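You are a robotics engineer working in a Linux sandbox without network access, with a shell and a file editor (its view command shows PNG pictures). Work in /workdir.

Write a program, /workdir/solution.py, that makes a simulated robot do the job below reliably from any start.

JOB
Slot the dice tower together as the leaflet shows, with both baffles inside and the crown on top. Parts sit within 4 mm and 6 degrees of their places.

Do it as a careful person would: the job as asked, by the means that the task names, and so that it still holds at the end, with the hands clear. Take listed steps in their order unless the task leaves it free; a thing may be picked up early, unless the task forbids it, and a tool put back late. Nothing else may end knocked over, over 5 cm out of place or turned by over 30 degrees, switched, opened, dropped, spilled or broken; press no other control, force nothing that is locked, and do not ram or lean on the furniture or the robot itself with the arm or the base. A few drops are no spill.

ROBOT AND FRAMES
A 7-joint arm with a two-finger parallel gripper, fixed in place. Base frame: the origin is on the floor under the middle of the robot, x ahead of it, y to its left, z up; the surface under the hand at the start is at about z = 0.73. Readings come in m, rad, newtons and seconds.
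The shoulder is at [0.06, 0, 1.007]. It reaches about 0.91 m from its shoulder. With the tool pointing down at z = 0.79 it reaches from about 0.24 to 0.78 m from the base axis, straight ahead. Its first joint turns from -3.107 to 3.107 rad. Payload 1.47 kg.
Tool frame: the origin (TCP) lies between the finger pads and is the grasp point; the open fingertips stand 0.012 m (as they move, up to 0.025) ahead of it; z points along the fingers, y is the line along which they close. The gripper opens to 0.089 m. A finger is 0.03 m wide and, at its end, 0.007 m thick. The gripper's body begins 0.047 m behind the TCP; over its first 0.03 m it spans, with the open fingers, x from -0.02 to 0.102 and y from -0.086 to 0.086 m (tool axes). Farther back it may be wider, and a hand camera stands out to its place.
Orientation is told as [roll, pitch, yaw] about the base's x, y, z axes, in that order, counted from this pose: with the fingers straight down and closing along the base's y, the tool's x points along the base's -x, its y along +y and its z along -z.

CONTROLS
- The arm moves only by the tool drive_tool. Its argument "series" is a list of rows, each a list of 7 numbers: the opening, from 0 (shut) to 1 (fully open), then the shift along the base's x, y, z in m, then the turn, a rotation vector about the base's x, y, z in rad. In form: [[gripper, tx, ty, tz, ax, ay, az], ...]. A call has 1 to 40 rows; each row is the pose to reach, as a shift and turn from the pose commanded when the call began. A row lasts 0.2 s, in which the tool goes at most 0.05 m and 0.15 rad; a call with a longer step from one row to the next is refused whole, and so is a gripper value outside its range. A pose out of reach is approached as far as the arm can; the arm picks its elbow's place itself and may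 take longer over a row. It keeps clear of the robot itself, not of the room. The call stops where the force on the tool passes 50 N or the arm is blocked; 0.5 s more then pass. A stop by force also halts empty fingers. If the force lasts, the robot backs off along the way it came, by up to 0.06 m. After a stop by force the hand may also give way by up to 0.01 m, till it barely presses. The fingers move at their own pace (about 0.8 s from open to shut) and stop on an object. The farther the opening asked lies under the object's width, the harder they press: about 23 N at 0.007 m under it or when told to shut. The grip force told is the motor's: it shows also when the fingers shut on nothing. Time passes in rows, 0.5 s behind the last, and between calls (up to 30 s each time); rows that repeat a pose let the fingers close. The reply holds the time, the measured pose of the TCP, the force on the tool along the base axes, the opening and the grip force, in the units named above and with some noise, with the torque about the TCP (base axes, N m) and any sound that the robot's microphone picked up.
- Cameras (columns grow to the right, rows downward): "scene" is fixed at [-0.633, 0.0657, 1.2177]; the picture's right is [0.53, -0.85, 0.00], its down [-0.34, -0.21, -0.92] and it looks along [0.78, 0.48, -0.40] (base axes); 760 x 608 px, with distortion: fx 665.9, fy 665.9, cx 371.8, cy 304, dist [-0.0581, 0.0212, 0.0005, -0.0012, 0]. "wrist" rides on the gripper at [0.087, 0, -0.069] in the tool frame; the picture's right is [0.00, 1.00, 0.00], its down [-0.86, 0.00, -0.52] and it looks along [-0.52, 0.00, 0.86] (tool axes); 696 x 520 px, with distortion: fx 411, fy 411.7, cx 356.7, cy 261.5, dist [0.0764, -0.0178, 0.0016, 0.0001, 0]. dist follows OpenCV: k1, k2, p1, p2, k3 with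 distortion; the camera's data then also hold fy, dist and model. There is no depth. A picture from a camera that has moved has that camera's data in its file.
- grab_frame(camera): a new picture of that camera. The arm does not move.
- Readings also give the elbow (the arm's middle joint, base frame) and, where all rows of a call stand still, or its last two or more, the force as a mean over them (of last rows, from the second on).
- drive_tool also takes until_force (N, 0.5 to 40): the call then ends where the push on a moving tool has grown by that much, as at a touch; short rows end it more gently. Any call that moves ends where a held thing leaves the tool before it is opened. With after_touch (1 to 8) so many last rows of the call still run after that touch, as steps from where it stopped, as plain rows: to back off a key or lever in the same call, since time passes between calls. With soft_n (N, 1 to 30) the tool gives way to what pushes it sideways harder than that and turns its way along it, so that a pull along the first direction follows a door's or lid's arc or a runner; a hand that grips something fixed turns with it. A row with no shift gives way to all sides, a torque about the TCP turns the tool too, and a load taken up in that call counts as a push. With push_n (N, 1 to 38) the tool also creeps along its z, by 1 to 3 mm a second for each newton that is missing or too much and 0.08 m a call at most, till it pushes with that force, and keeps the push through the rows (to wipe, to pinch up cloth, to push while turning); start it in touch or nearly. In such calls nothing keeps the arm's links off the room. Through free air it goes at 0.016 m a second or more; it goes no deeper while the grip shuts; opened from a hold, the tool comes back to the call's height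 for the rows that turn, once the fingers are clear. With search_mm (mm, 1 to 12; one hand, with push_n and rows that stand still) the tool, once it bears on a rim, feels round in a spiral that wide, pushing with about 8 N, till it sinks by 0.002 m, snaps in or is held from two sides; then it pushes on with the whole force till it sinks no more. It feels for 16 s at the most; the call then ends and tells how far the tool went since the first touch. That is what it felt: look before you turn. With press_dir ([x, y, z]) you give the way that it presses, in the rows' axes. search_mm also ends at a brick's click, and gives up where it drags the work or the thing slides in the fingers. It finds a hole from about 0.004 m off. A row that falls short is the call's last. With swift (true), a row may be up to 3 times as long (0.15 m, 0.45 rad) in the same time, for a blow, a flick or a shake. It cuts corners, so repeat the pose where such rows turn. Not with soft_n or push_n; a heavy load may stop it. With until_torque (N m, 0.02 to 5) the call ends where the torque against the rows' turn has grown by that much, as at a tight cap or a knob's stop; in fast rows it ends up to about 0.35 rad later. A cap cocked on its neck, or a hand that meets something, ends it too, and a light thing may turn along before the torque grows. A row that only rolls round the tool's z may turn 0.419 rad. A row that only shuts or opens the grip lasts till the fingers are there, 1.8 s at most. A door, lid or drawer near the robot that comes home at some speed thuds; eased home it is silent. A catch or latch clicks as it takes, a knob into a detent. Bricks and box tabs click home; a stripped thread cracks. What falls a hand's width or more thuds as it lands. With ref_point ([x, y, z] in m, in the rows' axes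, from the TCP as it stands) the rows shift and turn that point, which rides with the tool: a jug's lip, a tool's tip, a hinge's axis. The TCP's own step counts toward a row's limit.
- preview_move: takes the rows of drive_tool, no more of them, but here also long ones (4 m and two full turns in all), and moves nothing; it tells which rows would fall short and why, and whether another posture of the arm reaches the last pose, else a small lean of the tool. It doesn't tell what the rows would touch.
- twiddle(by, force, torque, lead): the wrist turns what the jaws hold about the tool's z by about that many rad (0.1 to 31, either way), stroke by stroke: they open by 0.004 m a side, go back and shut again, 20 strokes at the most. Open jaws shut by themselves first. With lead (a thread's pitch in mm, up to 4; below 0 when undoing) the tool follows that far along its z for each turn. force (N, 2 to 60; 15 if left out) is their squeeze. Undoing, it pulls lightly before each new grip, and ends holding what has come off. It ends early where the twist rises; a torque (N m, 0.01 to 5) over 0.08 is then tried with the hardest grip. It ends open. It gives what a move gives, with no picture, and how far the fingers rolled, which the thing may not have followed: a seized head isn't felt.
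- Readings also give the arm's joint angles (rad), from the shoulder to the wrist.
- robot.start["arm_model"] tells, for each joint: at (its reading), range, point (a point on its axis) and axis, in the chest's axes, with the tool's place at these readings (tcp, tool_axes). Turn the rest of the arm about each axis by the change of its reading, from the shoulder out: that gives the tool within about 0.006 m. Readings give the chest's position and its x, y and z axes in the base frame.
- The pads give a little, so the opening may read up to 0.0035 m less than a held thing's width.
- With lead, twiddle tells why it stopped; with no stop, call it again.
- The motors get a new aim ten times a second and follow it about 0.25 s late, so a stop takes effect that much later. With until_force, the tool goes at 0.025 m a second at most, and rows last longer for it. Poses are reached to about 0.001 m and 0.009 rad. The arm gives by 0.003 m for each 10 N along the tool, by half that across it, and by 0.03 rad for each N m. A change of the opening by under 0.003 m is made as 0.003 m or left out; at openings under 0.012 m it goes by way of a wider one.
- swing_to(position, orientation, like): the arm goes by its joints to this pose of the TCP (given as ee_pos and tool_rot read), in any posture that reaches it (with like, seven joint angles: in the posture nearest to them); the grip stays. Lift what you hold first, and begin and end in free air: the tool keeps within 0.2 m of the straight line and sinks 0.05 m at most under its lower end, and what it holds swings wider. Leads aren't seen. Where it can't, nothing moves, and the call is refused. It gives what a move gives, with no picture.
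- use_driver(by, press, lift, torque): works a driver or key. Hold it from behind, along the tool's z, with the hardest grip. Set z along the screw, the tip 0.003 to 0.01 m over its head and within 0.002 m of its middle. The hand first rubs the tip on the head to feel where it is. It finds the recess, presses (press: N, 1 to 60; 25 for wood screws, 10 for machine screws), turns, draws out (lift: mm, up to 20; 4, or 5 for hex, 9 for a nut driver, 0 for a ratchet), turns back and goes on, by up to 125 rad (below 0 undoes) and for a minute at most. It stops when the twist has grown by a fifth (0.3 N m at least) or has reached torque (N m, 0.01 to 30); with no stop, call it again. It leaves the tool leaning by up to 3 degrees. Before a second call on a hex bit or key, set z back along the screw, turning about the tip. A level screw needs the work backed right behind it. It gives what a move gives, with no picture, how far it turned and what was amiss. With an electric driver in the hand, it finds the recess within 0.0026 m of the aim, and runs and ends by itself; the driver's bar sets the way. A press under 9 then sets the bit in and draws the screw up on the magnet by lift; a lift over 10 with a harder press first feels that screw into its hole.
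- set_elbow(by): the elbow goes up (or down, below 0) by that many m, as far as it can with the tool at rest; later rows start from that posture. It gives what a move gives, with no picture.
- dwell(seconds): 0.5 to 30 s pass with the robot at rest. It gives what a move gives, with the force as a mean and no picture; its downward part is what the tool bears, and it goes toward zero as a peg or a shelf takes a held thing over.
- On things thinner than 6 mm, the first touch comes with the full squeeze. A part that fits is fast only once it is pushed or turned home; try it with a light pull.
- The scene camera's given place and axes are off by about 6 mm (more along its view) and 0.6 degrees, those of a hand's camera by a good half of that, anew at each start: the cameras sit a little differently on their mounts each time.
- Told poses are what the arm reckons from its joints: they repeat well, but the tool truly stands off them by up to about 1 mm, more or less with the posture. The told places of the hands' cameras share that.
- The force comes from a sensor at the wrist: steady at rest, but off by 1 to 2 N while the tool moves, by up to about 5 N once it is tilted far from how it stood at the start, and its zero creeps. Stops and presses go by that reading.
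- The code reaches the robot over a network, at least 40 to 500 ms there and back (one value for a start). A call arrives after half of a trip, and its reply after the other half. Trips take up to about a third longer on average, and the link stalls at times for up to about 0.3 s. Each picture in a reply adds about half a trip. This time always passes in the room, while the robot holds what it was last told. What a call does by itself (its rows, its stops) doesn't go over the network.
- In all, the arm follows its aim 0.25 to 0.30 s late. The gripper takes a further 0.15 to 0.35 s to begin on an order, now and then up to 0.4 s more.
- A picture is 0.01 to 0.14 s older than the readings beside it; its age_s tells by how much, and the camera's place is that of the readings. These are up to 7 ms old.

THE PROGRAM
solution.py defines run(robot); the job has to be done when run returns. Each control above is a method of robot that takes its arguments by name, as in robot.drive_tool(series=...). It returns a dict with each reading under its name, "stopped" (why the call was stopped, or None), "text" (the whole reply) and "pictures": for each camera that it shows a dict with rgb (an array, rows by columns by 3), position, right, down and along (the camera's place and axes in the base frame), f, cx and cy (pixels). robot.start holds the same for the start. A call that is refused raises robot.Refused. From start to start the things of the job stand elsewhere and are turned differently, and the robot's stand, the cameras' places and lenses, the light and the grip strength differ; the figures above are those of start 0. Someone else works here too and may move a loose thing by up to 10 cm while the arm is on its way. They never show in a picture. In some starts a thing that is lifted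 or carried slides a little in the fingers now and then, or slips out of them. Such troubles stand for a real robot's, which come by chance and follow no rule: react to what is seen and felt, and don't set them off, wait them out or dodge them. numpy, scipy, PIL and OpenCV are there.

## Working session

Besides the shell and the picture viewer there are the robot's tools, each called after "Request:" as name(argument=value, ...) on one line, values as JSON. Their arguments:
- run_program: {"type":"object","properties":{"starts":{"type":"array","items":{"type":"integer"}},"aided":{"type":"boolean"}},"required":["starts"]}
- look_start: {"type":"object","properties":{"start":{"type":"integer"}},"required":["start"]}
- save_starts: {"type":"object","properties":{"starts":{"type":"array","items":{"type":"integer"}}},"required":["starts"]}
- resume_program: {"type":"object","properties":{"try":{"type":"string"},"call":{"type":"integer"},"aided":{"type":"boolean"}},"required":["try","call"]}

Start 0 reads:
clock: 0.0
ee_pos: [-0.1339, 0.3918, 1.1061]
tool_rot: [0.0, 0.0, 0.0]
ft_force: [0.0, 0.0, 0.0]
wrist_torque: [0.0, 0.0, 0.0]
width: 0.0889
grasp_force: 0.2
joint angles: [2.016, -0.133, 0.014, 1.787, 0.002, 1.487, -1.112]
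elbow: [0.054, 0.0117, 1.3039]
chest position: [-0.0, -0.0001, 1.007]
chest axes: [[1.0, -0.0004, 0.0], [0.0004, 1.0, 0.0], [0.0, 0.0, 1.0]]
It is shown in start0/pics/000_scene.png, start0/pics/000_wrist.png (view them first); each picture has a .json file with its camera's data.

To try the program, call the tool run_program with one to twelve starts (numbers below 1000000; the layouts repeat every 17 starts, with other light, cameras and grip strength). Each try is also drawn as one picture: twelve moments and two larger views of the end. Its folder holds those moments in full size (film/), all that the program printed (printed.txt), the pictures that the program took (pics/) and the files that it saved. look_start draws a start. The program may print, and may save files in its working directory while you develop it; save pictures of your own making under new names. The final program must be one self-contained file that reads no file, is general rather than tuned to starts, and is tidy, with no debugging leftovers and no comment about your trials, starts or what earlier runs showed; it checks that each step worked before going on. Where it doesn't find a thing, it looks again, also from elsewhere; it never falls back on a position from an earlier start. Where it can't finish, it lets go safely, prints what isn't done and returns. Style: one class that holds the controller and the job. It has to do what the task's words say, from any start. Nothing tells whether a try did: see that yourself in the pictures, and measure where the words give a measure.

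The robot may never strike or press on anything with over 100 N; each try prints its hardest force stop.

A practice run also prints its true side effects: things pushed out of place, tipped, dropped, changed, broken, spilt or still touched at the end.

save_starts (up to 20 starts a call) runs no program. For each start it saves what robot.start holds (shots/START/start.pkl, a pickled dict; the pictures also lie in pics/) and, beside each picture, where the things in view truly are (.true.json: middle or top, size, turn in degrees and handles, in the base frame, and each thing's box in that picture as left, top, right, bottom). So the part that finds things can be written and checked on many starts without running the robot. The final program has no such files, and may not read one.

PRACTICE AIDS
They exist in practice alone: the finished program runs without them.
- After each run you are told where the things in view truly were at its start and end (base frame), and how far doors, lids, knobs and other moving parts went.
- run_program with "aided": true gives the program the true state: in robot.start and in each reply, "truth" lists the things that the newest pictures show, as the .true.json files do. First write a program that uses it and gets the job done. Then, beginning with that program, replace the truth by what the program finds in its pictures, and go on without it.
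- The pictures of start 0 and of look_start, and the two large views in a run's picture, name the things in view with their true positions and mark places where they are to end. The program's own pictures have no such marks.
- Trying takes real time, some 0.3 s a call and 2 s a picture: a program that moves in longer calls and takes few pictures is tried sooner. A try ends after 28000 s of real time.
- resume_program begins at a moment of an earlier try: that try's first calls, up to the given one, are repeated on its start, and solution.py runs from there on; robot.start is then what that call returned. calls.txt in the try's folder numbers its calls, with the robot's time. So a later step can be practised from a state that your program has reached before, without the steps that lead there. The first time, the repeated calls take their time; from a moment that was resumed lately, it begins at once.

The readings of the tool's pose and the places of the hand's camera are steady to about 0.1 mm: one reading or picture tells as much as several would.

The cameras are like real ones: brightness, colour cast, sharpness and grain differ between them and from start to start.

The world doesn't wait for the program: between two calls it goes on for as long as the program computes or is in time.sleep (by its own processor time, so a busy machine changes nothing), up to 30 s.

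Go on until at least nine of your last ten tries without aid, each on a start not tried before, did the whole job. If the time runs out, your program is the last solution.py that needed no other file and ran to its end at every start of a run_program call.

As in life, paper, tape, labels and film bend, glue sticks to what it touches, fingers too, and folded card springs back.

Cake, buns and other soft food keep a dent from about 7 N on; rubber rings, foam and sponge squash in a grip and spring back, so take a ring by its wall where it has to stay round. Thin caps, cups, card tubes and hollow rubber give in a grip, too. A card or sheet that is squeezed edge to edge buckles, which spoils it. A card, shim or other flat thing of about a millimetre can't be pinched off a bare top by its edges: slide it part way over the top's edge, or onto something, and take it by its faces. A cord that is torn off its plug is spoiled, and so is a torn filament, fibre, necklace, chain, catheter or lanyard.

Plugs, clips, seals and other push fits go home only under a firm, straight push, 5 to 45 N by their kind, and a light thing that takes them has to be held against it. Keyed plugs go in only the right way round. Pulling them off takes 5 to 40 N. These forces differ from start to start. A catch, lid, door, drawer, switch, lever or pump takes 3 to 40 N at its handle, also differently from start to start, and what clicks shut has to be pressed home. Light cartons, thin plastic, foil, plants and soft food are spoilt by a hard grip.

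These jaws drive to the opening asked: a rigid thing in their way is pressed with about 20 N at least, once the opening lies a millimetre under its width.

```bash
cd /workdir; ls -laR . | head -50; cat start0/pics/*.json; nproc; free -g; python3 -c "import cv2, scipy, numpy; print(cv2.__version__, scipy.__version__, numpy.__version__)"
```

```text
.:
total 16
drwxr-xr-x  4 agent agent 4096 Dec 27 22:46 .
drwxr-xr-x 22 root  root  4096 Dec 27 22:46 ..
drwxr-xr-x  2 agent agent 4096 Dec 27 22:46 pics
drwxr-xr-x  3 agent agent 4096 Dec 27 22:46 start0

./pics:
total 8
drwxr-xr-x 2 agent agent 4096 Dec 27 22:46 .
drwxr-xr-x 4 agent agent 4096 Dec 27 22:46 ..

./start0:
total 12
drwxr-xr-x 3 agent agent 4096 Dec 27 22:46 .
drwxr-xr-x 4 agent agent 4096 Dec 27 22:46 ..
drwxr-xr-x 2 agent agent 4096 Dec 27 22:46 pics

./start0/pics:
total 1108
drwxr-xr-x 2 agent agent   4096 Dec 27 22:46 .
drwxr-xr-x 3 agent agent   4096 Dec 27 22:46 ..
-rw-r--r-- 1 agent agent    277 Jan  1  1970 000_scene.json
-rw-r--r-- 1 agent agent 638667 Jan  1  1970 000_scene.png
-rw-r--r-- 1 agent agent    273 Jan  1  1970 000_wrist.json
-rw-r--r-- 1 agent agent 475443 Jan  1  1970 000_wrist.png
{"position": [-0.633, 0.0657, 1.2177], "right": [0.5273, -0.8496, 0.0], "down": [-0.3426, -0.2127, -0.9151], "along": [0.7775, 0.4826, -0.4033], "f": 665.9, "cx": 371.8, "cy": 304.0, "fy": 665.9, "dist": [-0.0581, 0.0212, 0.0005, -0.0012, 0], "model": "radial", "age_s": 0.101}{"position": [-0.2206, 0.3923, 1.1752], "right": [0.0005, 1.0, 0.0013], "down": [0.8557, -0.001, 0.5174], "along": [0.5174, 0.0008, -0.8557], "f": 411.0, "cx": 356.7, "cy": 261.5, "fy": 411.7, "dist": [0.0764, -0.0178, 0.0016, 0.0001, 0], "model": "radial", "age_s": 0.042}2
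               total        used        free      shared  buff/cache   available
Mem:               3           0           3           0           0           3
Swap:              0           0           0
4.12.0 1.16.1 2.3.5
```

View /workdir/start0/pics/000_scene.png

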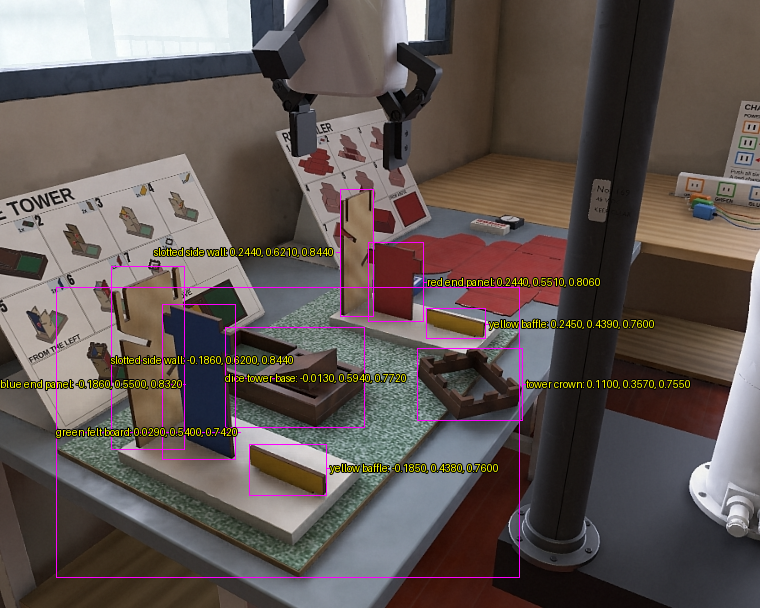

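View /workdir/start0/pics/000_wrist.png

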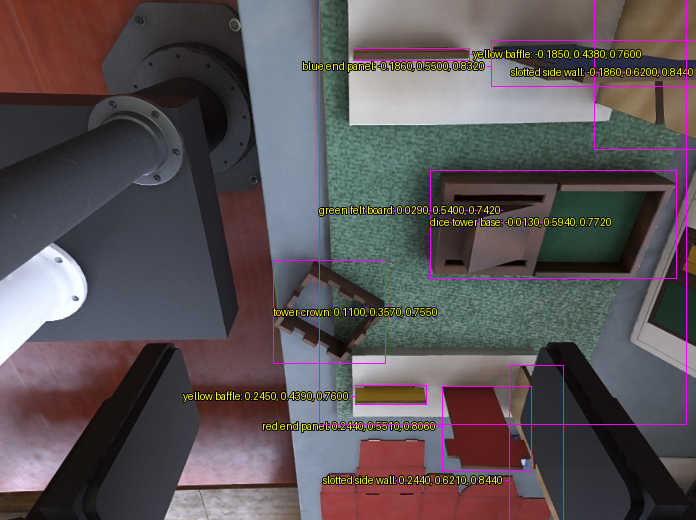

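Request:
save_starts(starts=[0,1,2,3,4,5,6,7,8,9,10,11,12,13,14,15,16])

```text
shots/0: start.pkl, pics/000_scene.true.json, pics/000_wrist.true.json
shots/1: start.pkl, pics/000_scene.true.json, pics/000_wrist.true.json
shots/2: start.pkl, pics/000_scene.true.json, pics/000_wrist.true.json
shots/3: start.pkl, pics/000_scene.true.json, pics/000_wrist.true.json
shots/4: start.pkl, pics/000_scene.true.json, pics/000_wrist.true.json
shots/5: start.pkl, pics/000_scene.true.json, pics/000_wrist.true.json
shots/6: start.pkl, pics/000_scene.true.json, pics/000_wrist.true.json
shots/7: start.pkl, pics/000_scene.true.json, pics/000_wrist.true.json
shots/8: start.pkl, pics/000_scene.true.json, pics/000_wrist.true.json
shots/9: start.pkl, pics/000_scene.true.json, pics/000_wrist.true.json
shots/10: start.pkl, pics/000_scene.true.json, pics/000_wrist.true.json
shots/11: start.pkl, pics/000_scene.true.json, pics/000_wrist.true.json
shots/12: start.pkl, pics/000_scene.true.json, pics/000_wrist.true.json
shots/13: start.pkl, pics/000_scene.true.json, pics/000_wrist.true.json
shots/14: start.pkl, pics/000_scene.true.json, pics/000_wrist.true.json
shots/15: start.pkl, pics/000_scene.true.json, pics/000_wrist.true.json
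shots/16: start.pkl, pics/000_scene.true.json, pics/000_wrist.true.json
```

```bash
cd /workdir; ls -R shots/0; cat shots/0/pics/000_scene.true.json; echo; cat shots/0/pics/000_wrist.true.json; echo; python3 -c "
import pickle
d=pickle.load(open('shots/0/start.pkl','rb'))
for k,v in d.items():
    if k=='pictures':
        for c,p in v.items():
            print(c,{a:(b if a!='rgb' else b.shape) for a,b in p.items()})
    else: print(k,v)
"
```

```text
shots/0:
pics
start.pkl

shots/0/pics:
000_scene.json
000_scene.png
000_scene.true.json
000_wrist.json
000_wrist.png
000_wrist.true.json
{"time_s": 0.0, "things": [{"name": "dice tower base", "centre": [-0.013, 0.594, 0.772], "size": [0.224, 0.112, 0.066], "yaw": 89.0, "tilt": 0, "foot_top_z": [0.739, 0.805], "box": [225, 327, 364, 427]}, {"name": "slotted side wall", "centre": [-0.186, 0.62, 0.844], "size": [0.09, 0.006, 0.21], "yaw": 0.0, "tilt": 0, "foot_top_z": [0.739, 0.949], "box": [111, 266, 184, 449]}, {"name": "slotted side wall", "centre": [0.244, 0.621, 0.844], "size": [0.09, 0.006, 0.21], "yaw": 0.0, "tilt": 0, "foot_top_z": [0.739, 0.949], "box": [340, 189, 373, 316]}, {"name": "yellow baffle", "centre": [-0.185, 0.438, 0.76], "size": [0.006, 0.098, 0.042], "yaw": 0.0, "tilt": 0, "foot_top_z": [0.739, 0.781], "box": [249, 444, 326, 495]}, {"name": "yellow baffle", "centre": [0.245, 0.439, 0.76], "size": [0.006, 0.098, 0.042], "yaw": 0.0, "tilt": 0, "foot_top_z": [0.739, 0.781], "box": [426, 308, 485, 338]}, {"name": "blue end panel", "centre": [-0.186, 0.55, 0.832], "size": [0.006, 0.098, 0.187], "yaw": 0.0, "tilt": 0, "foot_top_z": [0.739, 0.926], "box": [162, 304, 235, 459]}, {"name": "red end panel", "centre": [0.244, 0.551, 0.806], "size": [0.006, 0.098, 0.135], "yaw": 0.0, "tilt": 0, "foot_top_z": [0.739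, 0.874], "box": [368, 242, 423, 321]}, {"name": "tower crown", "centre": [0.11, 0.357, 0.755], "size": [0.104, 0.098, 0.032], "yaw": -122.0, "tilt": 7, "foot_top_z": [0.73, 0.78], "box": [417, 348, 522, 420]}, {"name": "green felt board", "centre": [0.029, 0.54, 0.742], "size": [0.6, 0.36, 0.025], "yaw": 0.0, "tilt": 0, "foot_top_z": [0.73, 0.755], "box": [56, 287, 519, 577]}]}
{"time_s": 0.0, "things": [{"name": "dice tower base", "centre": [-0.013, 0.594, 0.772], "size": [0.224, 0.112, 0.066], "yaw": 89.0, "tilt": 0, "foot_top_z": [0.739, 0.805], "box": [430, 170, 676, 278]}, {"name": "slotted side wall", "centre": [-0.186, 0.62, 0.844], "size": [0.09, 0.006, 0.21], "yaw": 0.0, "tilt": 0, "foot_top_z": [0.739, 0.949], "box": [594, -10, 723, 149]}, {"name": "slotted side wall", "centre": [0.244, 0.621, 0.844], "size": [0.09, 0.006, 0.21], "yaw": 0.0, "tilt": 0, "foot_top_z": [0.739, 0.949], "box": [509, 365, 563, 530]}, {"name": "yellow baffle", "centre": [-0.185, 0.438, 0.76], "size": [0.006, 0.098, 0.042], "yaw": 0.0, "tilt": 0, "foot_top_z": [0.739, 0.781], "box": [353, 48, 469, 60]}, {"name": "yellow baffle", "centre": [0.245, 0.439, 0.76], "size": [0.006, 0.098, 0.042], "yaw": 0.0, "tilt": 0, "foot_top_z": [0.739, 0.781], "box": [355, 385, 426, 404]}, {"name": "blue end panel", "centre": [-0.186, 0.55, 0.832], "size": [0.006, 0.098, 0.187], "yaw": 0.0, "tilt": 0, "foot_top_z": [0.739, 0.926], "box": [491, 40, 721, 86]}, {"name": "red end panel", "centre": [0.244, 0.551, 0.806], "size": [0.006, 0.098, 0.135], "yaw": 0.0, "tilt": 0, "foot_top_z": [0.739, 0.874], "box": [442, 386, 531, 471]}, {"name": "tower crown", "centre": [0.11, 0.357, 0.755], "size": [0.104, 0.098, 0.032], "yaw": -122.0, "tilt": 7, "foot_top_z": [0.73, 0.78], "box": [273, 260, 385, 363]}, {"name":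 "green felt board", "centre": [0.029, 0.54, 0.742], "size": [0.6, 0.36, 0.025], "yaw": 0.0, "tilt": 0, "foot_top_z": [0.73, 0.755], "box": [319, -9, 686, 424]}]}
stopped None
text clock: 0.0
ee_pos: [-0.1339, 0.3918, 1.1061]
tool_rot: [0.0, 0.0, 0.0]
ft_force: [0.0, 0.0, 0.0]
wrist_torque: [0.0, 0.0, 0.0]
width: 0.0889
grasp_force: 0.2
joint angles: [2.016, -0.133, 0.014, 1.787, 0.002, 1.487, -1.112]
elbow: [0.054, 0.0117, 1.3039]
chest position: [-0.0, -0.0001, 1.007]
chest axes: [[1.0, -0.0004, 0.0], [0.0004, 1.0, 0.0], [0.0, 0.0, 1.0]]
clock 0.0
ee_pos [-0.1339, 0.3918, 1.1061]
tool_rot [0.0, 0.0, 0.0]
ft_force [0.0, 0.0, 0.0]
wrist_torque [0.0, 0.0, 0.0]
width 0.0889
grasp_force 0.2
joint angles [2.016, -0.133, 0.014, 1.787, 0.002, 1.487, -1.112]
elbow [0.054, 0.0117, 1.3039]
chest position [-0.0, -0.0001, 1.007]
chest axes [[1.0, -0.0004, 0.0], [0.0004, 1.0, 0.0], [0.0, 0.0, 1.0]]
scene {'position': array([-0.633 ,  0.0657,  1.2177]), 'right': array([ 0.5273, -0.8496,  0.    ]), 'down': array([-0.3426, -0.2127, -0.9151]), 'along': array([ 0.7775,  0.4826, -0.4033]), 'f': 665.9, 'cx': 371.8, 'cy': 304.0, 'fy': 665.9, 'dist': array([-0.0581,  0.0212,  0.0005, -0.0012,  0.    ]), 'model': 'radial', 'age_s': 0.101, 'rgb': (608, 760, 3)}
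wrist {'position': array([-0.2206,  0.3923,  1.1752]), 'right': array([5.0e-04, 1.0e+00, 1.3e-03]), 'down': array([ 0.8557, -0.001 ,  0.5174]), 'along': array([ 5.174e-01,  8.000e-04, -8.557e-01]), 'f': 411.0, 'cx': 356.7, 'cy': 261.5, 'fy': 411.7, 'dist': array([ 0.0764, -0.0178,  0.0016,  0.0001,  0.    ]), 'model': 'radial', 'age_s': 0.042, 'rgb': (520, 696, 3)}
arm_model {'at': [2.01551, -0.13265, 0.01379, 1.78757, 0.00175, 1.48685, -1.11212], 'range': [[-3.05433, 3.05433], [-2.02458, 2.05949], [-3.05433, 3.05433], [-0.05236, 3.15905], [-3.05433, 3.05433], [-1.65806, 3.10669], [-3.05433, 3.05433]], 'point': [[0.06, 0.0, 0.0], [0.06, 0.0, 0.0], [0.0767, -0.035, 0.2904], [0.0536, 0.0117, 0.2974], [-0.1004, 0.3235, 0.3458], [-0.1004, 0.3235, 0.3458], [-0.134, 0.3917, 0.2488]], 'axis': [[0.0, 0.0, 1.0], [-0.9027, -0.4302, 0.0], [0.0569, -0.1193, 0.9912], [-0.8967, -0.4426, -0.0018], [-0.4409, 0.8936, -0.0841], [-0.8968, -0.4424, 0.0], [0.0001, -0.0002, -1.0]], 'slides': [False, False, False, False, False, False, False], 'tcp': [-0.134, 0.3916, 0.099], 'tool_axes': [[-1.0, 0.0004, -0.0001], [0.0004, 1.0, -0.0002], [0.0001, -0.0002, -1.0]]}
```

```bash
cd /workdir; python3 -c "
import json,pickle
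for s in range(17):
    d=pickle.load(open(f'shots/{s}/start.pkl','rb'))
    print('== ',s,d['ee_pos'],d['tool_rot'],d['joint angles'], d['chest position'], 'scene',d['pictures']['scene']['position'],d['pictures']['scene']['rgb'].shape,d['pictures']['wrist']['rgb'].shape, d['pictures']['wrist']['f'])
    seen=[]
    for c in ('scene','wrist'):
      for t in json.load(open(f'shots/{s}/pics/000_{c}.true.json'))['things']:
        k=(t['name'],t['centre'])
        if k in seen: continue
        seen.append(k)
        print('   ',t['name'],t['centre'],t['size'],t['yaw'],t['tilt'],t['foot_top_z'])
"
python3 -c "
from PIL import Image
for c in ('scene','wrist'):
  for part in (0,1,2):
    W=Image.new('RGB',(3*660,2*528))
    for i in range(6):
        s=part*6+i
        if s>16: break
        W.paste(Image.open(f'/workdir/shots/{s}/pics/000_{c}.png').resize((660,528)),((i%3)*660,(i//3)*528))
    W.save(f'/workdir/pics/m_{c}{part}.png')
"
```

```text
==  0 [-0.1339, 0.3918, 1.1061] [0.0, 0.0, 0.0] [2.016, -0.133, 0.014, 1.787, 0.002, 1.487, -1.112] [-0.0, -0.0001, 1.007] scene [-0.633   0.0657  1.2177] (608, 760, 3) (520, 696, 3) 411.0
    dice tower base [-0.013, 0.594, 0.772] [0.224, 0.112, 0.066] 89.0 0 [0.739, 0.805]
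    slotted side wall [-0.186, 0.62, 0.844] [0.09, 0.006, 0.21] 0.0 0 [0.739, 0.949]
    slotted side wall [0.244, 0.621, 0.844] [0.09, 0.006, 0.21] 0.0 0 [0.739, 0.949]
    yellow baffle [-0.185, 0.438, 0.76] [0.006, 0.098, 0.042] 0.0 0 [0.739, 0.781]
    yellow baffle [0.245, 0.439, 0.76] [0.006, 0.098, 0.042] 0.0 0 [0.739, 0.781]
    blue end panel [-0.186, 0.55, 0.832] [0.006, 0.098, 0.187] 0.0 0 [0.739, 0.926]
    red end panel [0.244, 0.551, 0.806] [0.006, 0.098, 0.135] 0.0 0 [0.739, 0.874]
    tower crown [0.11, 0.357, 0.755] [0.104, 0.098, 0.032] -122.0 7 [0.73, 0.78]
    green felt board [0.029, 0.54, 0.742] [0.6, 0.36, 0.025] 0.0 0 [0.73, 0.755]
==  1 [0.0661, 0.3888, 1.0302] [0.002, 0.0, 0.0] [1.522, -0.305, 0.03, 2.171, 0.009, 1.274, -1.595] [0.0001, -0.0, 1.0072] scene [ 0.638  -0.0697  1.0683] (608, 760, 3) (520, 696, 3) 411.0
    dice tower base [0.065, 0.645, 0.772] [0.224, 0.112, 0.066] 0.0 0 [0.739, 0.805]
    slotted side wall [-0.15, 0.669, 0.844] [0.09, 0.006, 0.21] 0.0 0 [0.739, 0.949]
    slotted side wall [0.28, 0.671, 0.844] [0.09, 0.006, 0.21] 0.0 0 [0.739, 0.949]
    yellow baffle [-0.149, 0.487, 0.76] [0.006, 0.098, 0.042] 0.0 0 [0.739, 0.781]
    yellow baffle [0.281, 0.489, 0.76] [0.006, 0.098, 0.042] 0.0 0 [0.739, 0.781]
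    blue end panel [-0.15, 0.599, 0.832] [0.006, 0.098, 0.187] 0.0 0 [0.739, 0.926]
    red end panel [0.28, 0.601, 0.806] [0.006, 0.098, 0.135] 0.0 0 [0.739, 0.874]
    tower crown [0.002, 0.42, 0.755] [0.104, 0.098, 0.032] -117.0 0 [0.739, 0.771]
    green felt board [0.065, 0.59, 0.742] [0.6, 0.36, 0.025] 0.0 0 [0.73, 0.755]
==  2 [0.1, 0.5, 1.0925] [-0.002, 0.0, -0.002] [1.477, 0.087, 0.016, 1.578, -0.002, 1.478, -1.648] [-0.0001, 0.0002, 1.007] scene [ 0.5518 -0.0475  1.1107] (608, 760, 3) (520, 696, 3) 411.0
    dice tower base [0.008, 0.65, 0.772] [0.224, 0.112, 0.066] 0.0 0 [0.739, 0.805]
    slotted side wall [-0.207, 0.675, 0.844] [0.09, 0.006, 0.21] 0.0 0 [0.739, 0.949]
    slotted side wall [0.223, 0.675, 0.844] [0.09, 0.006, 0.21] 0.0 0 [0.739, 0.949]
    yellow baffle [-0.207, 0.493, 0.76] [0.006, 0.098, 0.042] 0.0 0 [0.739, 0.781]
    yellow baffle [0.223, 0.493, 0.76] [0.006, 0.098, 0.042] 0.0 0 [0.739, 0.781]
    blue end panel [-0.207, 0.605, 0.832] [0.006, 0.098, 0.187] 0.0 0 [0.739, 0.926]
    red end panel [0.223, 0.605, 0.806] [0.006, 0.098, 0.135] 0.0 0 [0.739, 0.874]
    tower crown [0.073, 0.42, 0.755] [0.104, 0.098, 0.032] 24.0 0 [0.739, 0.771]
    green felt board [0.008, 0.595, 0.742] [0.6, 0.36, 0.025] 0.0 0 [0.73, 0.755]
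==  3 [0.2587, 0.3546, 1.0108] [0.0, 0.0, -0.002] [1.075, -0.237, -0.014, 2.162, -0.003, 1.215, -2.079] [0.0002, -0.0001, 1.0071] scene [-1.2649 -0.2241  1.5314] (608, 760, 3) (520, 696, 3) 411.0
    dice tower base [0.063, 0.535, 0.772] [0.224, 0.112, 0.066] 0.0 0 [0.739, 0.805]
    slotted side wall [-0.152, 0.562, 0.844] [0.09, 0.006, 0.21] 0.0 0 [0.739, 0.949]
    slotted side wall [0.278, 0.558, 0.844] [0.09, 0.006, 0.21] 0.0 0 [0.739, 0.949]
    yellow baffle [-0.153, 0.38, 0.76] [0.006, 0.098, 0.042] 0.0 0 [0.739, 0.781]
    yellow baffle [0.277, 0.376, 0.76] [0.006, 0.098, 0.042] 0.0 0 [0.739, 0.781]
    blue end panel [-0.152, 0.492, 0.832] [0.006, 0.098, 0.187] 0.0 0 [0.739, 0.926]
    red end panel [0.278, 0.488, 0.806] [0.006, 0.098, 0.135] 0.0 0 [0.739, 0.874]
    tower crown [0.048, 0.34, 0.755] [0.104, 0.098, 0.032] 9.0 0 [0.739, 0.771]
    green felt board [0.063, 0.48, 0.742] [0.6, 0.36, 0.025] 0.0 0 [0.73, 0.755]Traceback (most recent call last):
  File "<string>", line 12, in <module>
    print('   ',t['name'],t['centre'],t['size'],t['yaw'],t['tilt'],t['foot_top_z'])
                                      ~^^^^^^^^
KeyError: 'size'
```

View /workdir/pics/m_scene0.png

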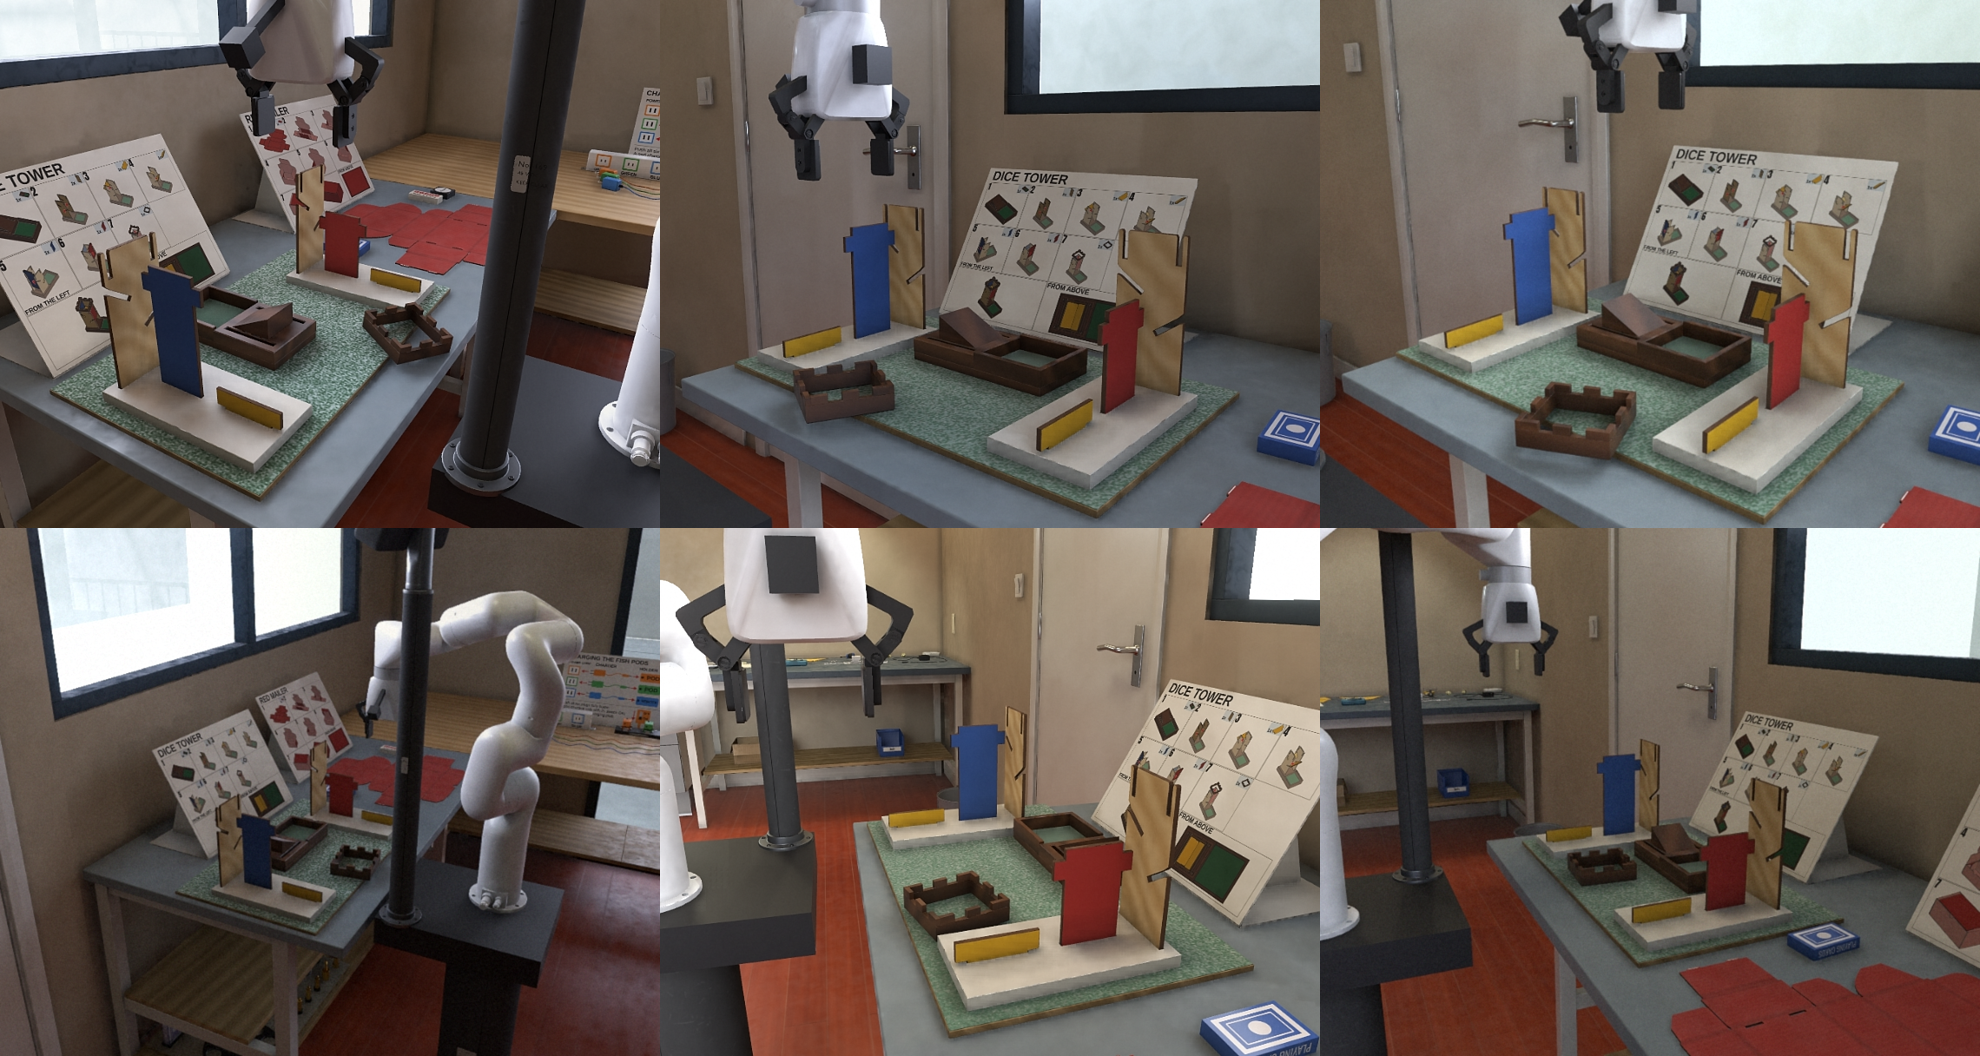

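```bash
cd /workdir; python3 -c "
import json,pickle
for s in range(3,17):
    d=pickle.load(open(f'shots/{s}/start.pkl','rb'))
    print('== ',s,d['ee_pos'],d['tool_rot'],d['joint angles'], d['chest position'], 'scene',d['pictures']['scene']['position'],d['pictures']['wrist']['f'],d['pictures']['wrist']['cx'],d['pictures']['wrist']['dist'])
    seen=[]
    for c in ('scene','wrist'):
      for t in json.load(open(f'shots/{s}/pics/000_{c}.true.json'))['things']:
        k=(t['name'],t.get('centre'))
        if k in seen: continue
        seen.append(k)
        if 'size' in t: print('   ',t['name'],t['centre'],t['yaw'],t['tilt'],t['foot_top_z'])
        else: print('   ',t)
"
```

```text
==  3 [0.2587, 0.3546, 1.0108] [0.0, 0.0, -0.002] [1.075, -0.237, -0.014, 2.162, -0.003, 1.215, -2.079] [0.0002, -0.0001, 1.0071] scene [-1.2649 -0.2241  1.5314] 411.0 356.7 [ 0.0764 -0.0178  0.0016  0.0001  0.    ]
    dice tower base [0.063, 0.535, 0.772] 0.0 0 [0.739, 0.805]
    slotted side wall [-0.152, 0.562, 0.844] 0.0 0 [0.739, 0.949]
    slotted side wall [0.278, 0.558, 0.844] 0.0 0 [0.739, 0.949]
    yellow baffle [-0.153, 0.38, 0.76] 0.0 0 [0.739, 0.781]
    yellow baffle [0.277, 0.376, 0.76] 0.0 0 [0.739, 0.781]
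    blue end panel [-0.152, 0.492, 0.832] 0.0 0 [0.739, 0.926]
    red end panel [0.278, 0.488, 0.806] 0.0 0 [0.739, 0.874]
    tower crown [0.048, 0.34, 0.755] 9.0 0 [0.739, 0.771]
    green felt board [0.063, 0.48, 0.742] 0.0 0 [0.73, 0.755]
    {'name': 'red mailer left inner wall', 'centre': [0.477, 0.402, 0.731], 'handles': [[0.451, 0.402, 0.731]], 'moves': 'turns', 'axis': [0.0, 1.0, 0.0], 'pivot': [0.51, 0.402, 0.731], 'now': 0.0, 'shut_open': [90.0, 0.0], 'box': [431, 307, 453, 322]}
    {'name': 'red mailer left wall top', 'centre': [0.513, 0.402, 0.731], 'moves': 'turns', 'axis': [0.0, 1.0, 0.0], 'pivot': [0.517, 0.402, 0.731], 'now': 0.0, 'shut_open': [90.0, 0.0]}
    blue card deck [0.458, 0.58, 0.739] 4.0 0 [0.73, 0.748]
    {'name': 'red mailer left outer wall', 'centre': [0.551, 0.402, 0.731], 'moves': 'turns', 'axis': [0.0, 1.0, 0.0], 'pivot': [0.585, 0.402, 0.731], 'now': -0.0, 'shut_open': [90.0, 0.0], 'box': [439, 298, 490, 313]}
    {'name': 'red mailer left front ear', 'centre': [0.562, 0.311, 0.731], 'handles': [[0.541, 0.315, 0.731]], 'moves': 'turns', 'axis': [0.0, 1.0, 0.0], 'pivot': [0.588, 0.309, 0.731], 'now': -0.0, 'shut_open': [90.0, 0.0], 'box': [486, 305, 514, 317]}
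    {'name': 'red mailer left back ear', 'centre': [0.562, 0.494, 0.731], 'handles': [[0.541, 0.49, 0.731]], 'moves': 'turns', 'axis': [0.0, 1.0, 0.0], 'pivot': [0.588, 0.496, 0.731], 'now': 0.0, 'shut_open': [90.0, 0.0], 'box': [424, 293, 448, 305]}
==  4 [0.4014, 0.2408, 1.0533] [0.0, 0.0, 0.0] [0.752, -0.209, -0.122, 2.014, -0.026, 1.335, -2.503] [0.0001, 0.0001, 1.007] scene [0.8882 0.2574 1.134 ] 411.0 356.7 [ 0.0764 -0.0178  0.0016  0.0001  0.    ]
    dice tower base [0.076, 0.615, 0.772] -176.0 0 [0.739, 0.805]
    slotted side wall [-0.103, 0.574, 0.844] 4.0 0 [0.739, 0.949]
    slotted side wall [0.326, 0.601, 0.844] 4.0 0 [0.739, 0.949]
    yellow baffle [-0.092, 0.392, 0.76] 4.0 0 [0.739, 0.781]
    yellow baffle [0.338, 0.419, 0.76] 4.0 0 [0.739, 0.781]
    blue end panel [-0.099, 0.504, 0.832] 4.0 0 [0.739, 0.926]
    red end panel [0.331, 0.531, 0.806] 4.0 0 [0.739, 0.874]
    tower crown [0.209, 0.399, 0.755] 106.0 0 [0.739, 0.771]
    {'name': 'red mailer left front ear', 'centre': [0.612, 0.361, 0.731], 'handles': [[0.591, 0.365, 0.731]], 'moves': 'turns', 'axis': [0.0, 1.0, 0.0], 'pivot': [0.638, 0.359, 0.731], 'now': -0.0, 'shut_open': [90.0, 0.0]}
    {'name': 'red mailer left inner wall', 'centre': [0.526, 0.452, 0.731], 'handles': [[0.501, 0.452, 0.731]], 'moves': 'turns', 'axis': [0.0, 1.0, 0.0], 'pivot': [0.56, 0.452, 0.731], 'now': 0.0, 'shut_open': [90.0, 0.0], 'box': [452, 607, 556, 623]}
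    {'name': 'red mailer left wall top', 'centre': [0.563, 0.452, 0.731], 'moves': 'turns', 'axis': [0.0, 1.0, 0.0], 'pivot': [0.567, 0.452, 0.731], 'now': 0.0, 'shut_open': [90.0, 0.0]}
    {'name': 'red mailer left outer wall', 'centre': [0.601, 0.452, 0.731], 'moves': 'turns', 'axis': [0.0, 1.0, 0.0], 'pivot': [0.635, 0.453, 0.731], 'now': -0.0, 'shut_open': [90.0, 0.0]}
==  5 [-0.1066, 0.3594, 1.1083] [0.0, 0.0, 0.0] [1.979, -0.267, 0.021, 1.913, 0.005, 1.496, -1.141] [0.0001, 0.0, 1.0069] scene [1.1183 0.0608 1.18  ] 411.0 356.7 [ 0.0764 -0.0178  0.0016  0.0001  0.    ]
    dice tower base [0.057, 0.637, 0.772] 0.0 0 [0.739, 0.805]
    slotted side wall [-0.159, 0.661, 0.844] 0.0 0 [0.739, 0.949]
    slotted side wall [0.271, 0.664, 0.844] 0.0 0 [0.739, 0.949]
    yellow baffle [-0.157, 0.479, 0.76] 0.0 0 [0.739, 0.781]
    yellow baffle [0.273, 0.482, 0.76] 0.0 0 [0.739, 0.781]
    blue end panel [-0.158, 0.591, 0.832] 0.0 0 [0.739, 0.926]
    red end panel [0.272, 0.594, 0.806] 0.0 0 [0.739, 0.874]
    tower crown [0.019, 0.482, 0.755] 86.0 0 [0.739, 0.771]
==  6 [0.1165, 0.4243, 1.0032] [0.002, 0.0, 0.0] [1.431, -0.161, 0.007, 2.11, 0.002, 1.19, -1.705] [-0.0002, 0.0001, 1.0069] scene [0.8502 0.3358 1.1536] 411.0 356.7 [ 0.0764 -0.0178  0.0016  0.0001  0.    ]
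    dice tower base [0.053, 0.621, 0.772] 166.0 0 [0.739, 0.805]
    slotted side wall [-0.144, 0.616, 0.844] 0.0 0 [0.739, 0.949]
    slotted side wall [0.286, 0.619, 0.844] 0.0 0 [0.739, 0.949]
    yellow baffle [-0.142, 0.434, 0.76] 0.0 0 [0.739, 0.781]
    yellow baffle [0.288, 0.437, 0.76] 0.0 0 [0.739, 0.781]
    blue end panel [-0.143, 0.546, 0.832] 0.0 0 [0.739, 0.926]
    red end panel [0.287, 0.549, 0.806] 0.0 0 [0.739, 0.874]
    tower crown [0.146, 0.355, 0.755] 134.0 7 [0.73, 0.78]
    green felt board [0.072, 0.537, 0.742] 0.0 0 [0.73, 0.755]
==  7 [0.1872, 0.3943, 1.0726] [0.0, -0.002, -0.002] [1.241, -0.22, 0.017, 1.97, 0.003, 1.391, -1.883] [0.0, 0.0, 1.007] scene [0.7983 0.2021 1.2638] 411.0 356.7 [ 0.0764 -0.0178  0.0016  0.0001  0.    ]
    dice tower base [0.076, 0.615, 0.772] 0.0 0 [0.739, 0.805]
    slotted side wall [-0.138, 0.642, 0.844] 0.0 0 [0.739, 0.949]
    slotted side wall [0.292, 0.638, 0.844] 0.0 0 [0.739, 0.949]
    yellow baffle [-0.14, 0.46, 0.76] 0.0 0 [0.739, 0.781]
    yellow baffle [0.29, 0.456, 0.76] 0.0 0 [0.739, 0.781]
    blue end panel [-0.139, 0.572, 0.832] 0.0 0 [0.739, 0.926]
    red end panel [0.291, 0.568, 0.806] 0.0 0 [0.739, 0.874]
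    tower crown [0.121, 0.473, 0.755] -42.0 0 [0.739, 0.771]
    green felt board [0.076, 0.56, 0.742] 0.0 0 [0.73, 0.755]
==  8 [-0.0062, 0.411, 1.0777] [0.0, 0.0, 0.0] [1.7, -0.211, 0.026, 1.948, 0.005, 1.405, -1.415] [-0.0, -0.0001, 1.0069] scene [-0.7088  0.1126  1.1826] 411.0 356.7 [ 0.0764 -0.0178  0.0016  0.0001  0.    ]
    dice tower base [0.083, 0.525, 0.772] 107.0 0 [0.739, 0.805]
    slotted side wall [-0.157, 0.575, 0.844] 0.0 0 [0.739, 0.949]
    slotted side wall [0.273, 0.575, 0.844] 0.0 0 [0.739, 0.949]
    yellow baffle [-0.157, 0.393, 0.76] 0.0 0 [0.739, 0.781]
    yellow baffle [0.273, 0.393, 0.76] 0.0 0 [0.739, 0.781]
    blue end panel [-0.157, 0.505, 0.832] 0.0 0 [0.739, 0.926]
    red end panel [0.273, 0.505, 0.806] 0.0 0 [0.739, 0.874]
    tower crown [0.063, 0.323, 0.755] 19.0 0 [0.739, 0.771]
    green felt board [0.058, 0.495, 0.742] 0.0 0 [0.73, 0.755]
==  9 [0.0988, 0.4184, 1.0665] [0.0, 0.0, 0.0] [1.47, -0.201, 0.007, 1.969, 0.002, 1.374, -1.665] [-0.0001, -0.0001, 1.0069] scene [-0.6047  0.1859  1.2574] 411.0 356.7 [ 0.0764 -0.0178  0.0016  0.0001  0.    ]
    dice tower base [0.109, 0.551, 0.772] 1.0 0 [0.739, 0.805]
    slotted side wall [-0.107, 0.571, 0.844] 1.0 0 [0.739, 0.949]
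    slotted side wall [0.323, 0.582, 0.844] 1.0 0 [0.739, 0.949]
    yellow baffle [-0.102, 0.389, 0.76] 1.0 0 [0.739, 0.781]
    yellow baffle [0.328, 0.4, 0.76] 1.0 0 [0.739, 0.781]
    blue end panel [-0.105, 0.501, 0.832] 1.0 0 [0.739, 0.926]
    red end panel [0.325, 0.512, 0.806] 1.0 0 [0.739, 0.874]
    tower crown [0.189, 0.377, 0.755] 166.0 0 [0.739, 0.771]
    green felt board [0.11, 0.496, 0.742] 1.0 0 [0.73, 0.755]
==  10 [0.0558, 0.3929, 1.0247] [0.0, 0.0, 0.0] [1.545, -0.288, 0.031, 2.169, 0.009, 1.26, -1.569] [0.0, -0.0001, 1.0068] scene [ 0.479  -0.3749  1.1188] 411.0 356.7 [ 0.0764 -0.0178  0.0016  0.0001  0.    ]
    dice tower base [0.43, 0.489, 0.772] -45.0 0 [0.739, 0.805]
    slotted side wall [0.296, 0.659, 0.844] -45.0 0 [0.739, 0.949]
    slotted side wall [0.6, 0.355, 0.844] -45.0 0 [0.739, 0.949]
    yellow baffle [0.167, 0.53, 0.76] -45.0 0 [0.739, 0.781]
    yellow baffle [0.471, 0.226, 0.76] -45.0 0 [0.739, 0.781]
    blue end panel [0.246, 0.61, 0.832] -45.0 0 [0.739, 0.926]
    red end panel [0.55, 0.305, 0.806] -45.0 0 [0.739, 0.874]
    tower crown [0.288, 0.29, 0.754] -145.0 8 [0.73, 0.779]
    green felt board [0.391, 0.45, 0.742] -45.0 0 [0.73, 0.755]
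==  11 [0.1876, 0.4762, 1.0036] [0.0, 0.0, -0.002] [1.304, 0.056, 0.007, 1.869, 0.0, 1.216, -1.831] [-0.0001, -0.0001, 1.007] scene [0.784  0.0044 1.161 ] 411.0 356.7 [ 0.0764 -0.0178  0.0016  0.0001  0.    ]
    dice tower base [0.12, 0.534, 0.772] -2.0 0 [0.739, 0.805]
    slotted side wall [-0.093, 0.568, 0.844] -2.0 0 [0.739, 0.949]
    slotted side wall [0.336, 0.55, 0.844] -2.0 0 [0.739, 0.949]
    yellow baffle [-0.101, 0.386, 0.76] -2.0 0 [0.739, 0.781]
    yellow baffle [0.329, 0.368, 0.76] -2.0 0 [0.739, 0.781]
    blue end panel [-0.096, 0.498, 0.832] -2.0 0 [0.739, 0.926]
    red end panel [0.333, 0.48, 0.806] -2.0 0 [0.739, 0.874]
    tower crown [0.104, 0.319, 0.755] 100.0 0 [0.739, 0.771]
    green felt board [0.118, 0.479, 0.742] -2.0 0 [0.73, 0.755]
    dice tower leaflet [0.142, 0.808, 0.863] -3.0 0 [0.73, 0.995]
    blue card deck [0.508, 0.58, 0.739] 4.0 0 [0.73, 0.748]
    {'name': 'red mailer left inner wall', 'centre': [0.527, 0.402, 0.731], 'handles': [[0.501, 0.402, 0.731]], 'moves': 'turns', 'axis': [0.0, 1.0, 0.0], 'pivot': [0.56, 0.402, 0.731], 'now': 0.0, 'shut_open': [90.0, 0.0], 'box': [607, 601, 663, 619]}
==  12 [0.2283, 0.4477, 1.0957] [0.0, 0.0, 0.0] [1.189, 0.003, 0.023, 1.669, 0.0, 1.47, -1.93] [-0.0, 0.0001, 1.0069] scene [0.6597 0.0374 1.1957] 411.0 356.7 [ 0.0764 -0.0178  0.0016  0.0001  0.    ]
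    dice tower base [0.031, 0.626, 0.772] -3.0 0 [0.739, 0.805]
    slotted side wall [-0.183, 0.661, 0.844] -3.0 0 [0.739, 0.949]
    slotted side wall [0.247, 0.641, 0.844] -3.0 0 [0.739, 0.949]
    yellow baffle [-0.191, 0.479, 0.76] -3.0 0 [0.739, 0.781]
    yellow baffle [0.238, 0.459, 0.76] -3.0 0 [0.739, 0.781]
    blue end panel [-0.186, 0.591, 0.832] -3.0 0 [0.739, 0.926]
    red end panel [0.244, 0.571, 0.806] -3.0 0 [0.739, 0.874]
    tower crown [-0.001, 0.437, 0.755] 138.0 0 [0.739, 0.771]
    {'name': 'red mailer left inner wall', 'centre': [0.427, 0.502, 0.731], 'handles': [[0.401, 0.502, 0.731]], 'moves': 'turns', 'axis': [0.0, 1.0, 0.0], 'pivot': [0.46, 0.502, 0.731], 'now': 0.0, 'shut_open': [90.0, 0.0], 'box': [524, 553, 667, 620]}
    green felt board [0.028, 0.571, 0.742] -3.0 0 [0.73, 0.755]
    {'name': 'red mailer left wall top', 'centre': [0.463, 0.502, 0.731], 'moves': 'turns', 'axis': [0.0, 1.0, 0.0], 'pivot': [0.467, 0.502, 0.731], 'now': 0.0, 'shut_open': [90.0, 0.0], 'box': [638, 590, 673, 618]}
==  13 [0.2681, 0.4055, 1.0621] [0.002, -0.002, -0.002] [1.073, -0.082, 0.023, 1.861, 0.002, 1.363, -2.046] [-0.0, -0.0001, 1.007] scene [1.0621 0.1812 1.2915] 411.0 356.7 [ 0.0764 -0.0178  0.0016  0.0001  0.    ]
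    dice tower base [0.008, 0.65, 0.772] 0.0 0 [0.739, 0.805]
    slotted side wall [-0.207, 0.675, 0.844] 0.0 0 [0.739, 0.949]
    slotted side wall [0.223, 0.675, 0.844] 0.0 0 [0.739, 0.949]
    yellow baffle [-0.207, 0.493, 0.76] 0.0 0 [0.739, 0.781]
    yellow baffle [0.223, 0.493, 0.76] 0.0 0 [0.739, 0.781]
    blue end panel [-0.207, 0.605, 0.832] 0.0 0 [0.739, 0.926]
    red end panel [0.223, 0.605, 0.806] 0.0 0 [0.739, 0.874]
    tower crown [0.011, 0.456, 0.755] 26.0 0 [0.739, 0.771]
    {'name': 'red mailer left inner wall', 'centre': [0.427, 0.502, 0.731], 'handles': [[0.401, 0.502, 0.731]], 'moves': 'turns', 'axis': [0.0, 1.0, 0.0], 'pivot': [0.46, 0.502, 0.731], 'now': 0.0, 'shut_open': [90.0, 0.0], 'box': [402, 526, 517, 585]}
    {'name': 'red mailer left wall top', 'centre': [0.463, 0.502, 0.731], 'moves': 'turns', 'axis': [0.0, 1.0, 0.0], 'pivot': [0.467, 0.502, 0.731], 'now': 0.0, 'shut_open': [90.0, 0.0], 'box': [422, 562, 519, 588]}
    {'name': 'red mailer left front ear', 'centre': [0.512, 0.411, 0.731], 'handles': [[0.491, 0.415, 0.731]], 'moves': 'turns', 'axis': [0.0, 1.0, 0.0], 'pivot': [0.538, 0.409, 0.731], 'now': -0.0, 'shut_open': [90.0, 0.0], 'box': [379, 601, 437, 621]}
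    {'name': 'red mailer left outer wall', 'centre': [0.501, 0.502, 0.731], 'moves': 'turns', 'axis': [0.0, 1.0, 0.0], 'pivot': [0.535, 0.502, 0.731], 'now': -0.0, 'shut_open': [90.0, 0.0], 'box': [420, 564, 556, 620]}
    blue card deck [0.408, 0.68, 0.739] 4.0 0 [0.73, 0.748]
==  14 [0.3159, 0.3169, 1.0349] [0.0, 0.0, -0.002] [0.871, -0.241, 0.019, 2.098, 0.005, 1.286, -2.253] [-0.0002, 0.0, 1.0069] scene [-0.7312  0.1806  1.0669] 411.0 356.7 [ 0.0764 -0.0178  0.0016  0.0001  0.    ]
    dice tower base [0.078, 0.551, 0.772] 8.0 0 [0.739, 0.805]
    slotted side wall [-0.126, 0.568, 0.844] -5.0 0 [0.739, 0.949]
    slotted side wall [0.302, 0.528, 0.844] -5.0 0 [0.739, 0.949]
    yellow baffle [-0.143, 0.387, 0.76] -5.0 0 [0.739, 0.781]
    yellow baffle [0.285, 0.347, 0.76] -5.0 0 [0.739, 0.781]
    blue end panel [-0.132, 0.499, 0.832] -5.0 0 [0.739, 0.926]
    red end panel [0.296, 0.458, 0.806] -5.0 0 [0.739, 0.874]
    tower crown [0.125, 0.382, 0.755] -180.0 0 [0.739, 0.771]
    {'name': 'red mailer left inner wall', 'centre': [0.477, 0.402, 0.731], 'handles': [[0.451, 0.402, 0.731]], 'moves': 'turns', 'axis': [0.0, 1.0, 0.0], 'pivot': [0.51, 0.402, 0.731], 'now': 0.0, 'shut_open': [90.0, 0.0], 'box': [429, 334, 494, 346]}
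    {'name': 'red mailer left wall top', 'centre': [0.513, 0.402, 0.731], 'moves': 'turns', 'axis': [0.0, 1.0, 0.0], 'pivot': [0.517, 0.402, 0.731], 'now': 0.0, 'shut_open': [90.0, 0.0], 'box': [436, 333, 495, 340]}
    {'name': 'red mailer left front ear', 'centre': [0.562, 0.311, 0.731], 'handles': [[0.541, 0.315, 0.731]], 'moves': 'turns', 'axis': [0.0, 1.0, 0.0], 'pivot': [0.588, 0.309, 0.731], 'now': -0.0, 'shut_open': [90.0, 0.0], 'box': [499, 330, 534, 340]}
    {'name': 'red mailer left outer wall', 'centre': [0.551, 0.402, 0.731], 'moves': 'turns', 'axis': [0.0, 1.0, 0.0], 'pivot': [0.585, 0.402, 0.731], 'now': -0.0, 'shut_open': [90.0, 0.0], 'box': [435, 325, 501, 340]}
    green felt board [0.081, 0.469, 0.742] -5.0 0 [0.73, 0.755]
    blue card deck [0.458, 0.58, 0.739] 4.0 0 [0.73, 0.748]
    {'name': 'red mailer left back ear', 'centre': [0.562, 0.494, 0.731], 'handles': [[0.541, 0.49, 0.731]], 'moves': 'turns', 'axis': [0.0, 1.0, 0.0], 'pivot': [0.588, 0.496, 0.731], 'now': 0.0, 'shut_open': [90.0, 0.0], 'box': [429, 324, 441, 332]}
==  15 [0.1014, 0.3601, 1.0765] [0.002, 0.0, 0.0] [1.449, -0.394, 0.007, 2.114, 0.002, 1.421, -1.688] [0.0001, 0.0001, 1.0069] scene [0.8582 0.2533 1.1501] 411.0 356.7 [ 0.0764 -0.0178  0.0016  0.0001  0.    ]
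    dice tower base [0.05, 0.501, 0.772] -168.0 0 [0.739, 0.805]
    slotted side wall [-0.158, 0.539, 0.844] -1.0 0 [0.739, 0.949]
    slotted side wall [0.272, 0.531, 0.844] -1.0 0 [0.739, 0.949]
    yellow baffle [-0.161, 0.357, 0.76] -1.0 0 [0.739, 0.781]
    yellow baffle [0.269, 0.349, 0.76] -1.0 0 [0.739, 0.781]
    blue end panel [-0.159, 0.469, 0.832] -1.0 0 [0.739, 0.926]
    red end panel [0.271, 0.461, 0.806] -1.0 0 [0.739, 0.874]
    tower crown [0.114, 0.326, 0.755] 49.0 0 [0.739, 0.771]
    green felt board [0.056, 0.455, 0.742] -1.0 0 [0.73, 0.755]
==  16 [0.2501, 0.3431, 1.0205] [0.0, 0.0, 0.0] [1.08, -0.288, -0.014, 2.183, -0.003, 1.246, -2.073] [-0.0001, -0.0001, 1.007] scene [0.7783 0.3307 1.1904] 411.0 356.7 [ 0.0764 -0.0178  0.0016  0.0001  0.    ]
    dice tower base [0.013, 0.531, 0.772] 0.0 0 [0.739, 0.805]
    slotted side wall [-0.202, 0.555, 0.844] 0.0 0 [0.739, 0.949]
    slotted side wall [0.228, 0.556, 0.844] 0.0 0 [0.739, 0.949]
    yellow baffle [-0.202, 0.373, 0.76] 0.0 0 [0.739, 0.781]
    yellow baffle [0.228, 0.374, 0.76] 0.0 0 [0.739, 0.781]
    blue end panel [-0.202, 0.485, 0.832] 0.0 0 [0.739, 0.926]
    red end panel [0.228, 0.486, 0.806] 0.0 0 [0.739, 0.874]
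    tower crown [-0.033, 0.395, 0.755] -96.0 0 [0.739, 0.771]
    {'name': 'red mailer left inner wall', 'centre': [0.427, 0.402, 0.731], 'handles': [[0.401, 0.402, 0.731]], 'moves': 'turns', 'axis': [0.0, 1.0, 0.0], 'pivot': [0.46, 0.402, 0.731], 'now': 0.0, 'shut_open': [90.0, 0.0], 'box': [377, 614, 487, 622]}
    {'name': 'red mailer left wall top', 'centre': [0.463, 0.402, 0.731], 'moves': 'turns', 'axis': [0.0, 1.0, 0.0], 'pivot': [0.467, 0.402, 0.731], 'now': 0.0, 'shut_open': [90.0, 0.0]}
    {'name': 'red mailer left outer wall', 'centre': [0.501, 0.402, 0.731], 'moves': 'turns', 'axis': [0.0, 1.0, 0.0], 'pivot': [0.535, 0.402, 0.731], 'now': -0.0, 'shut_open': [90.0, 0.0]}
    green felt board [0.013, 0.476, 0.742] 0.0 0 [0.73, 0.755]
    {'name': 'red mailer left front ear', 'centre': [0.512, 0.311, 0.731], 'handles': [[0.491, 0.315, 0.731]], 'moves': 'turns', 'axis': [0.0, 1.0, 0.0], 'pivot': [0.538, 0.309, 0.731], 'now': -0.0, 'shut_open': [90.0, 0.0]}
    blue card deck [0.408, 0.58, 0.739] 4.0 0 [0.73, 0.748]
    {'name': 'red mailer left back ear', 'centre': [0.512, 0.494, 0.731], 'handles': [[0.491, 0.49, 0.731]], 'moves': 'turns', 'axis': [0.0, 1.0, 0.0], 'pivot': [0.538, 0.496, 0.731], 'now': 0.0, 'shut_open': [90.0, 0.0]}
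```

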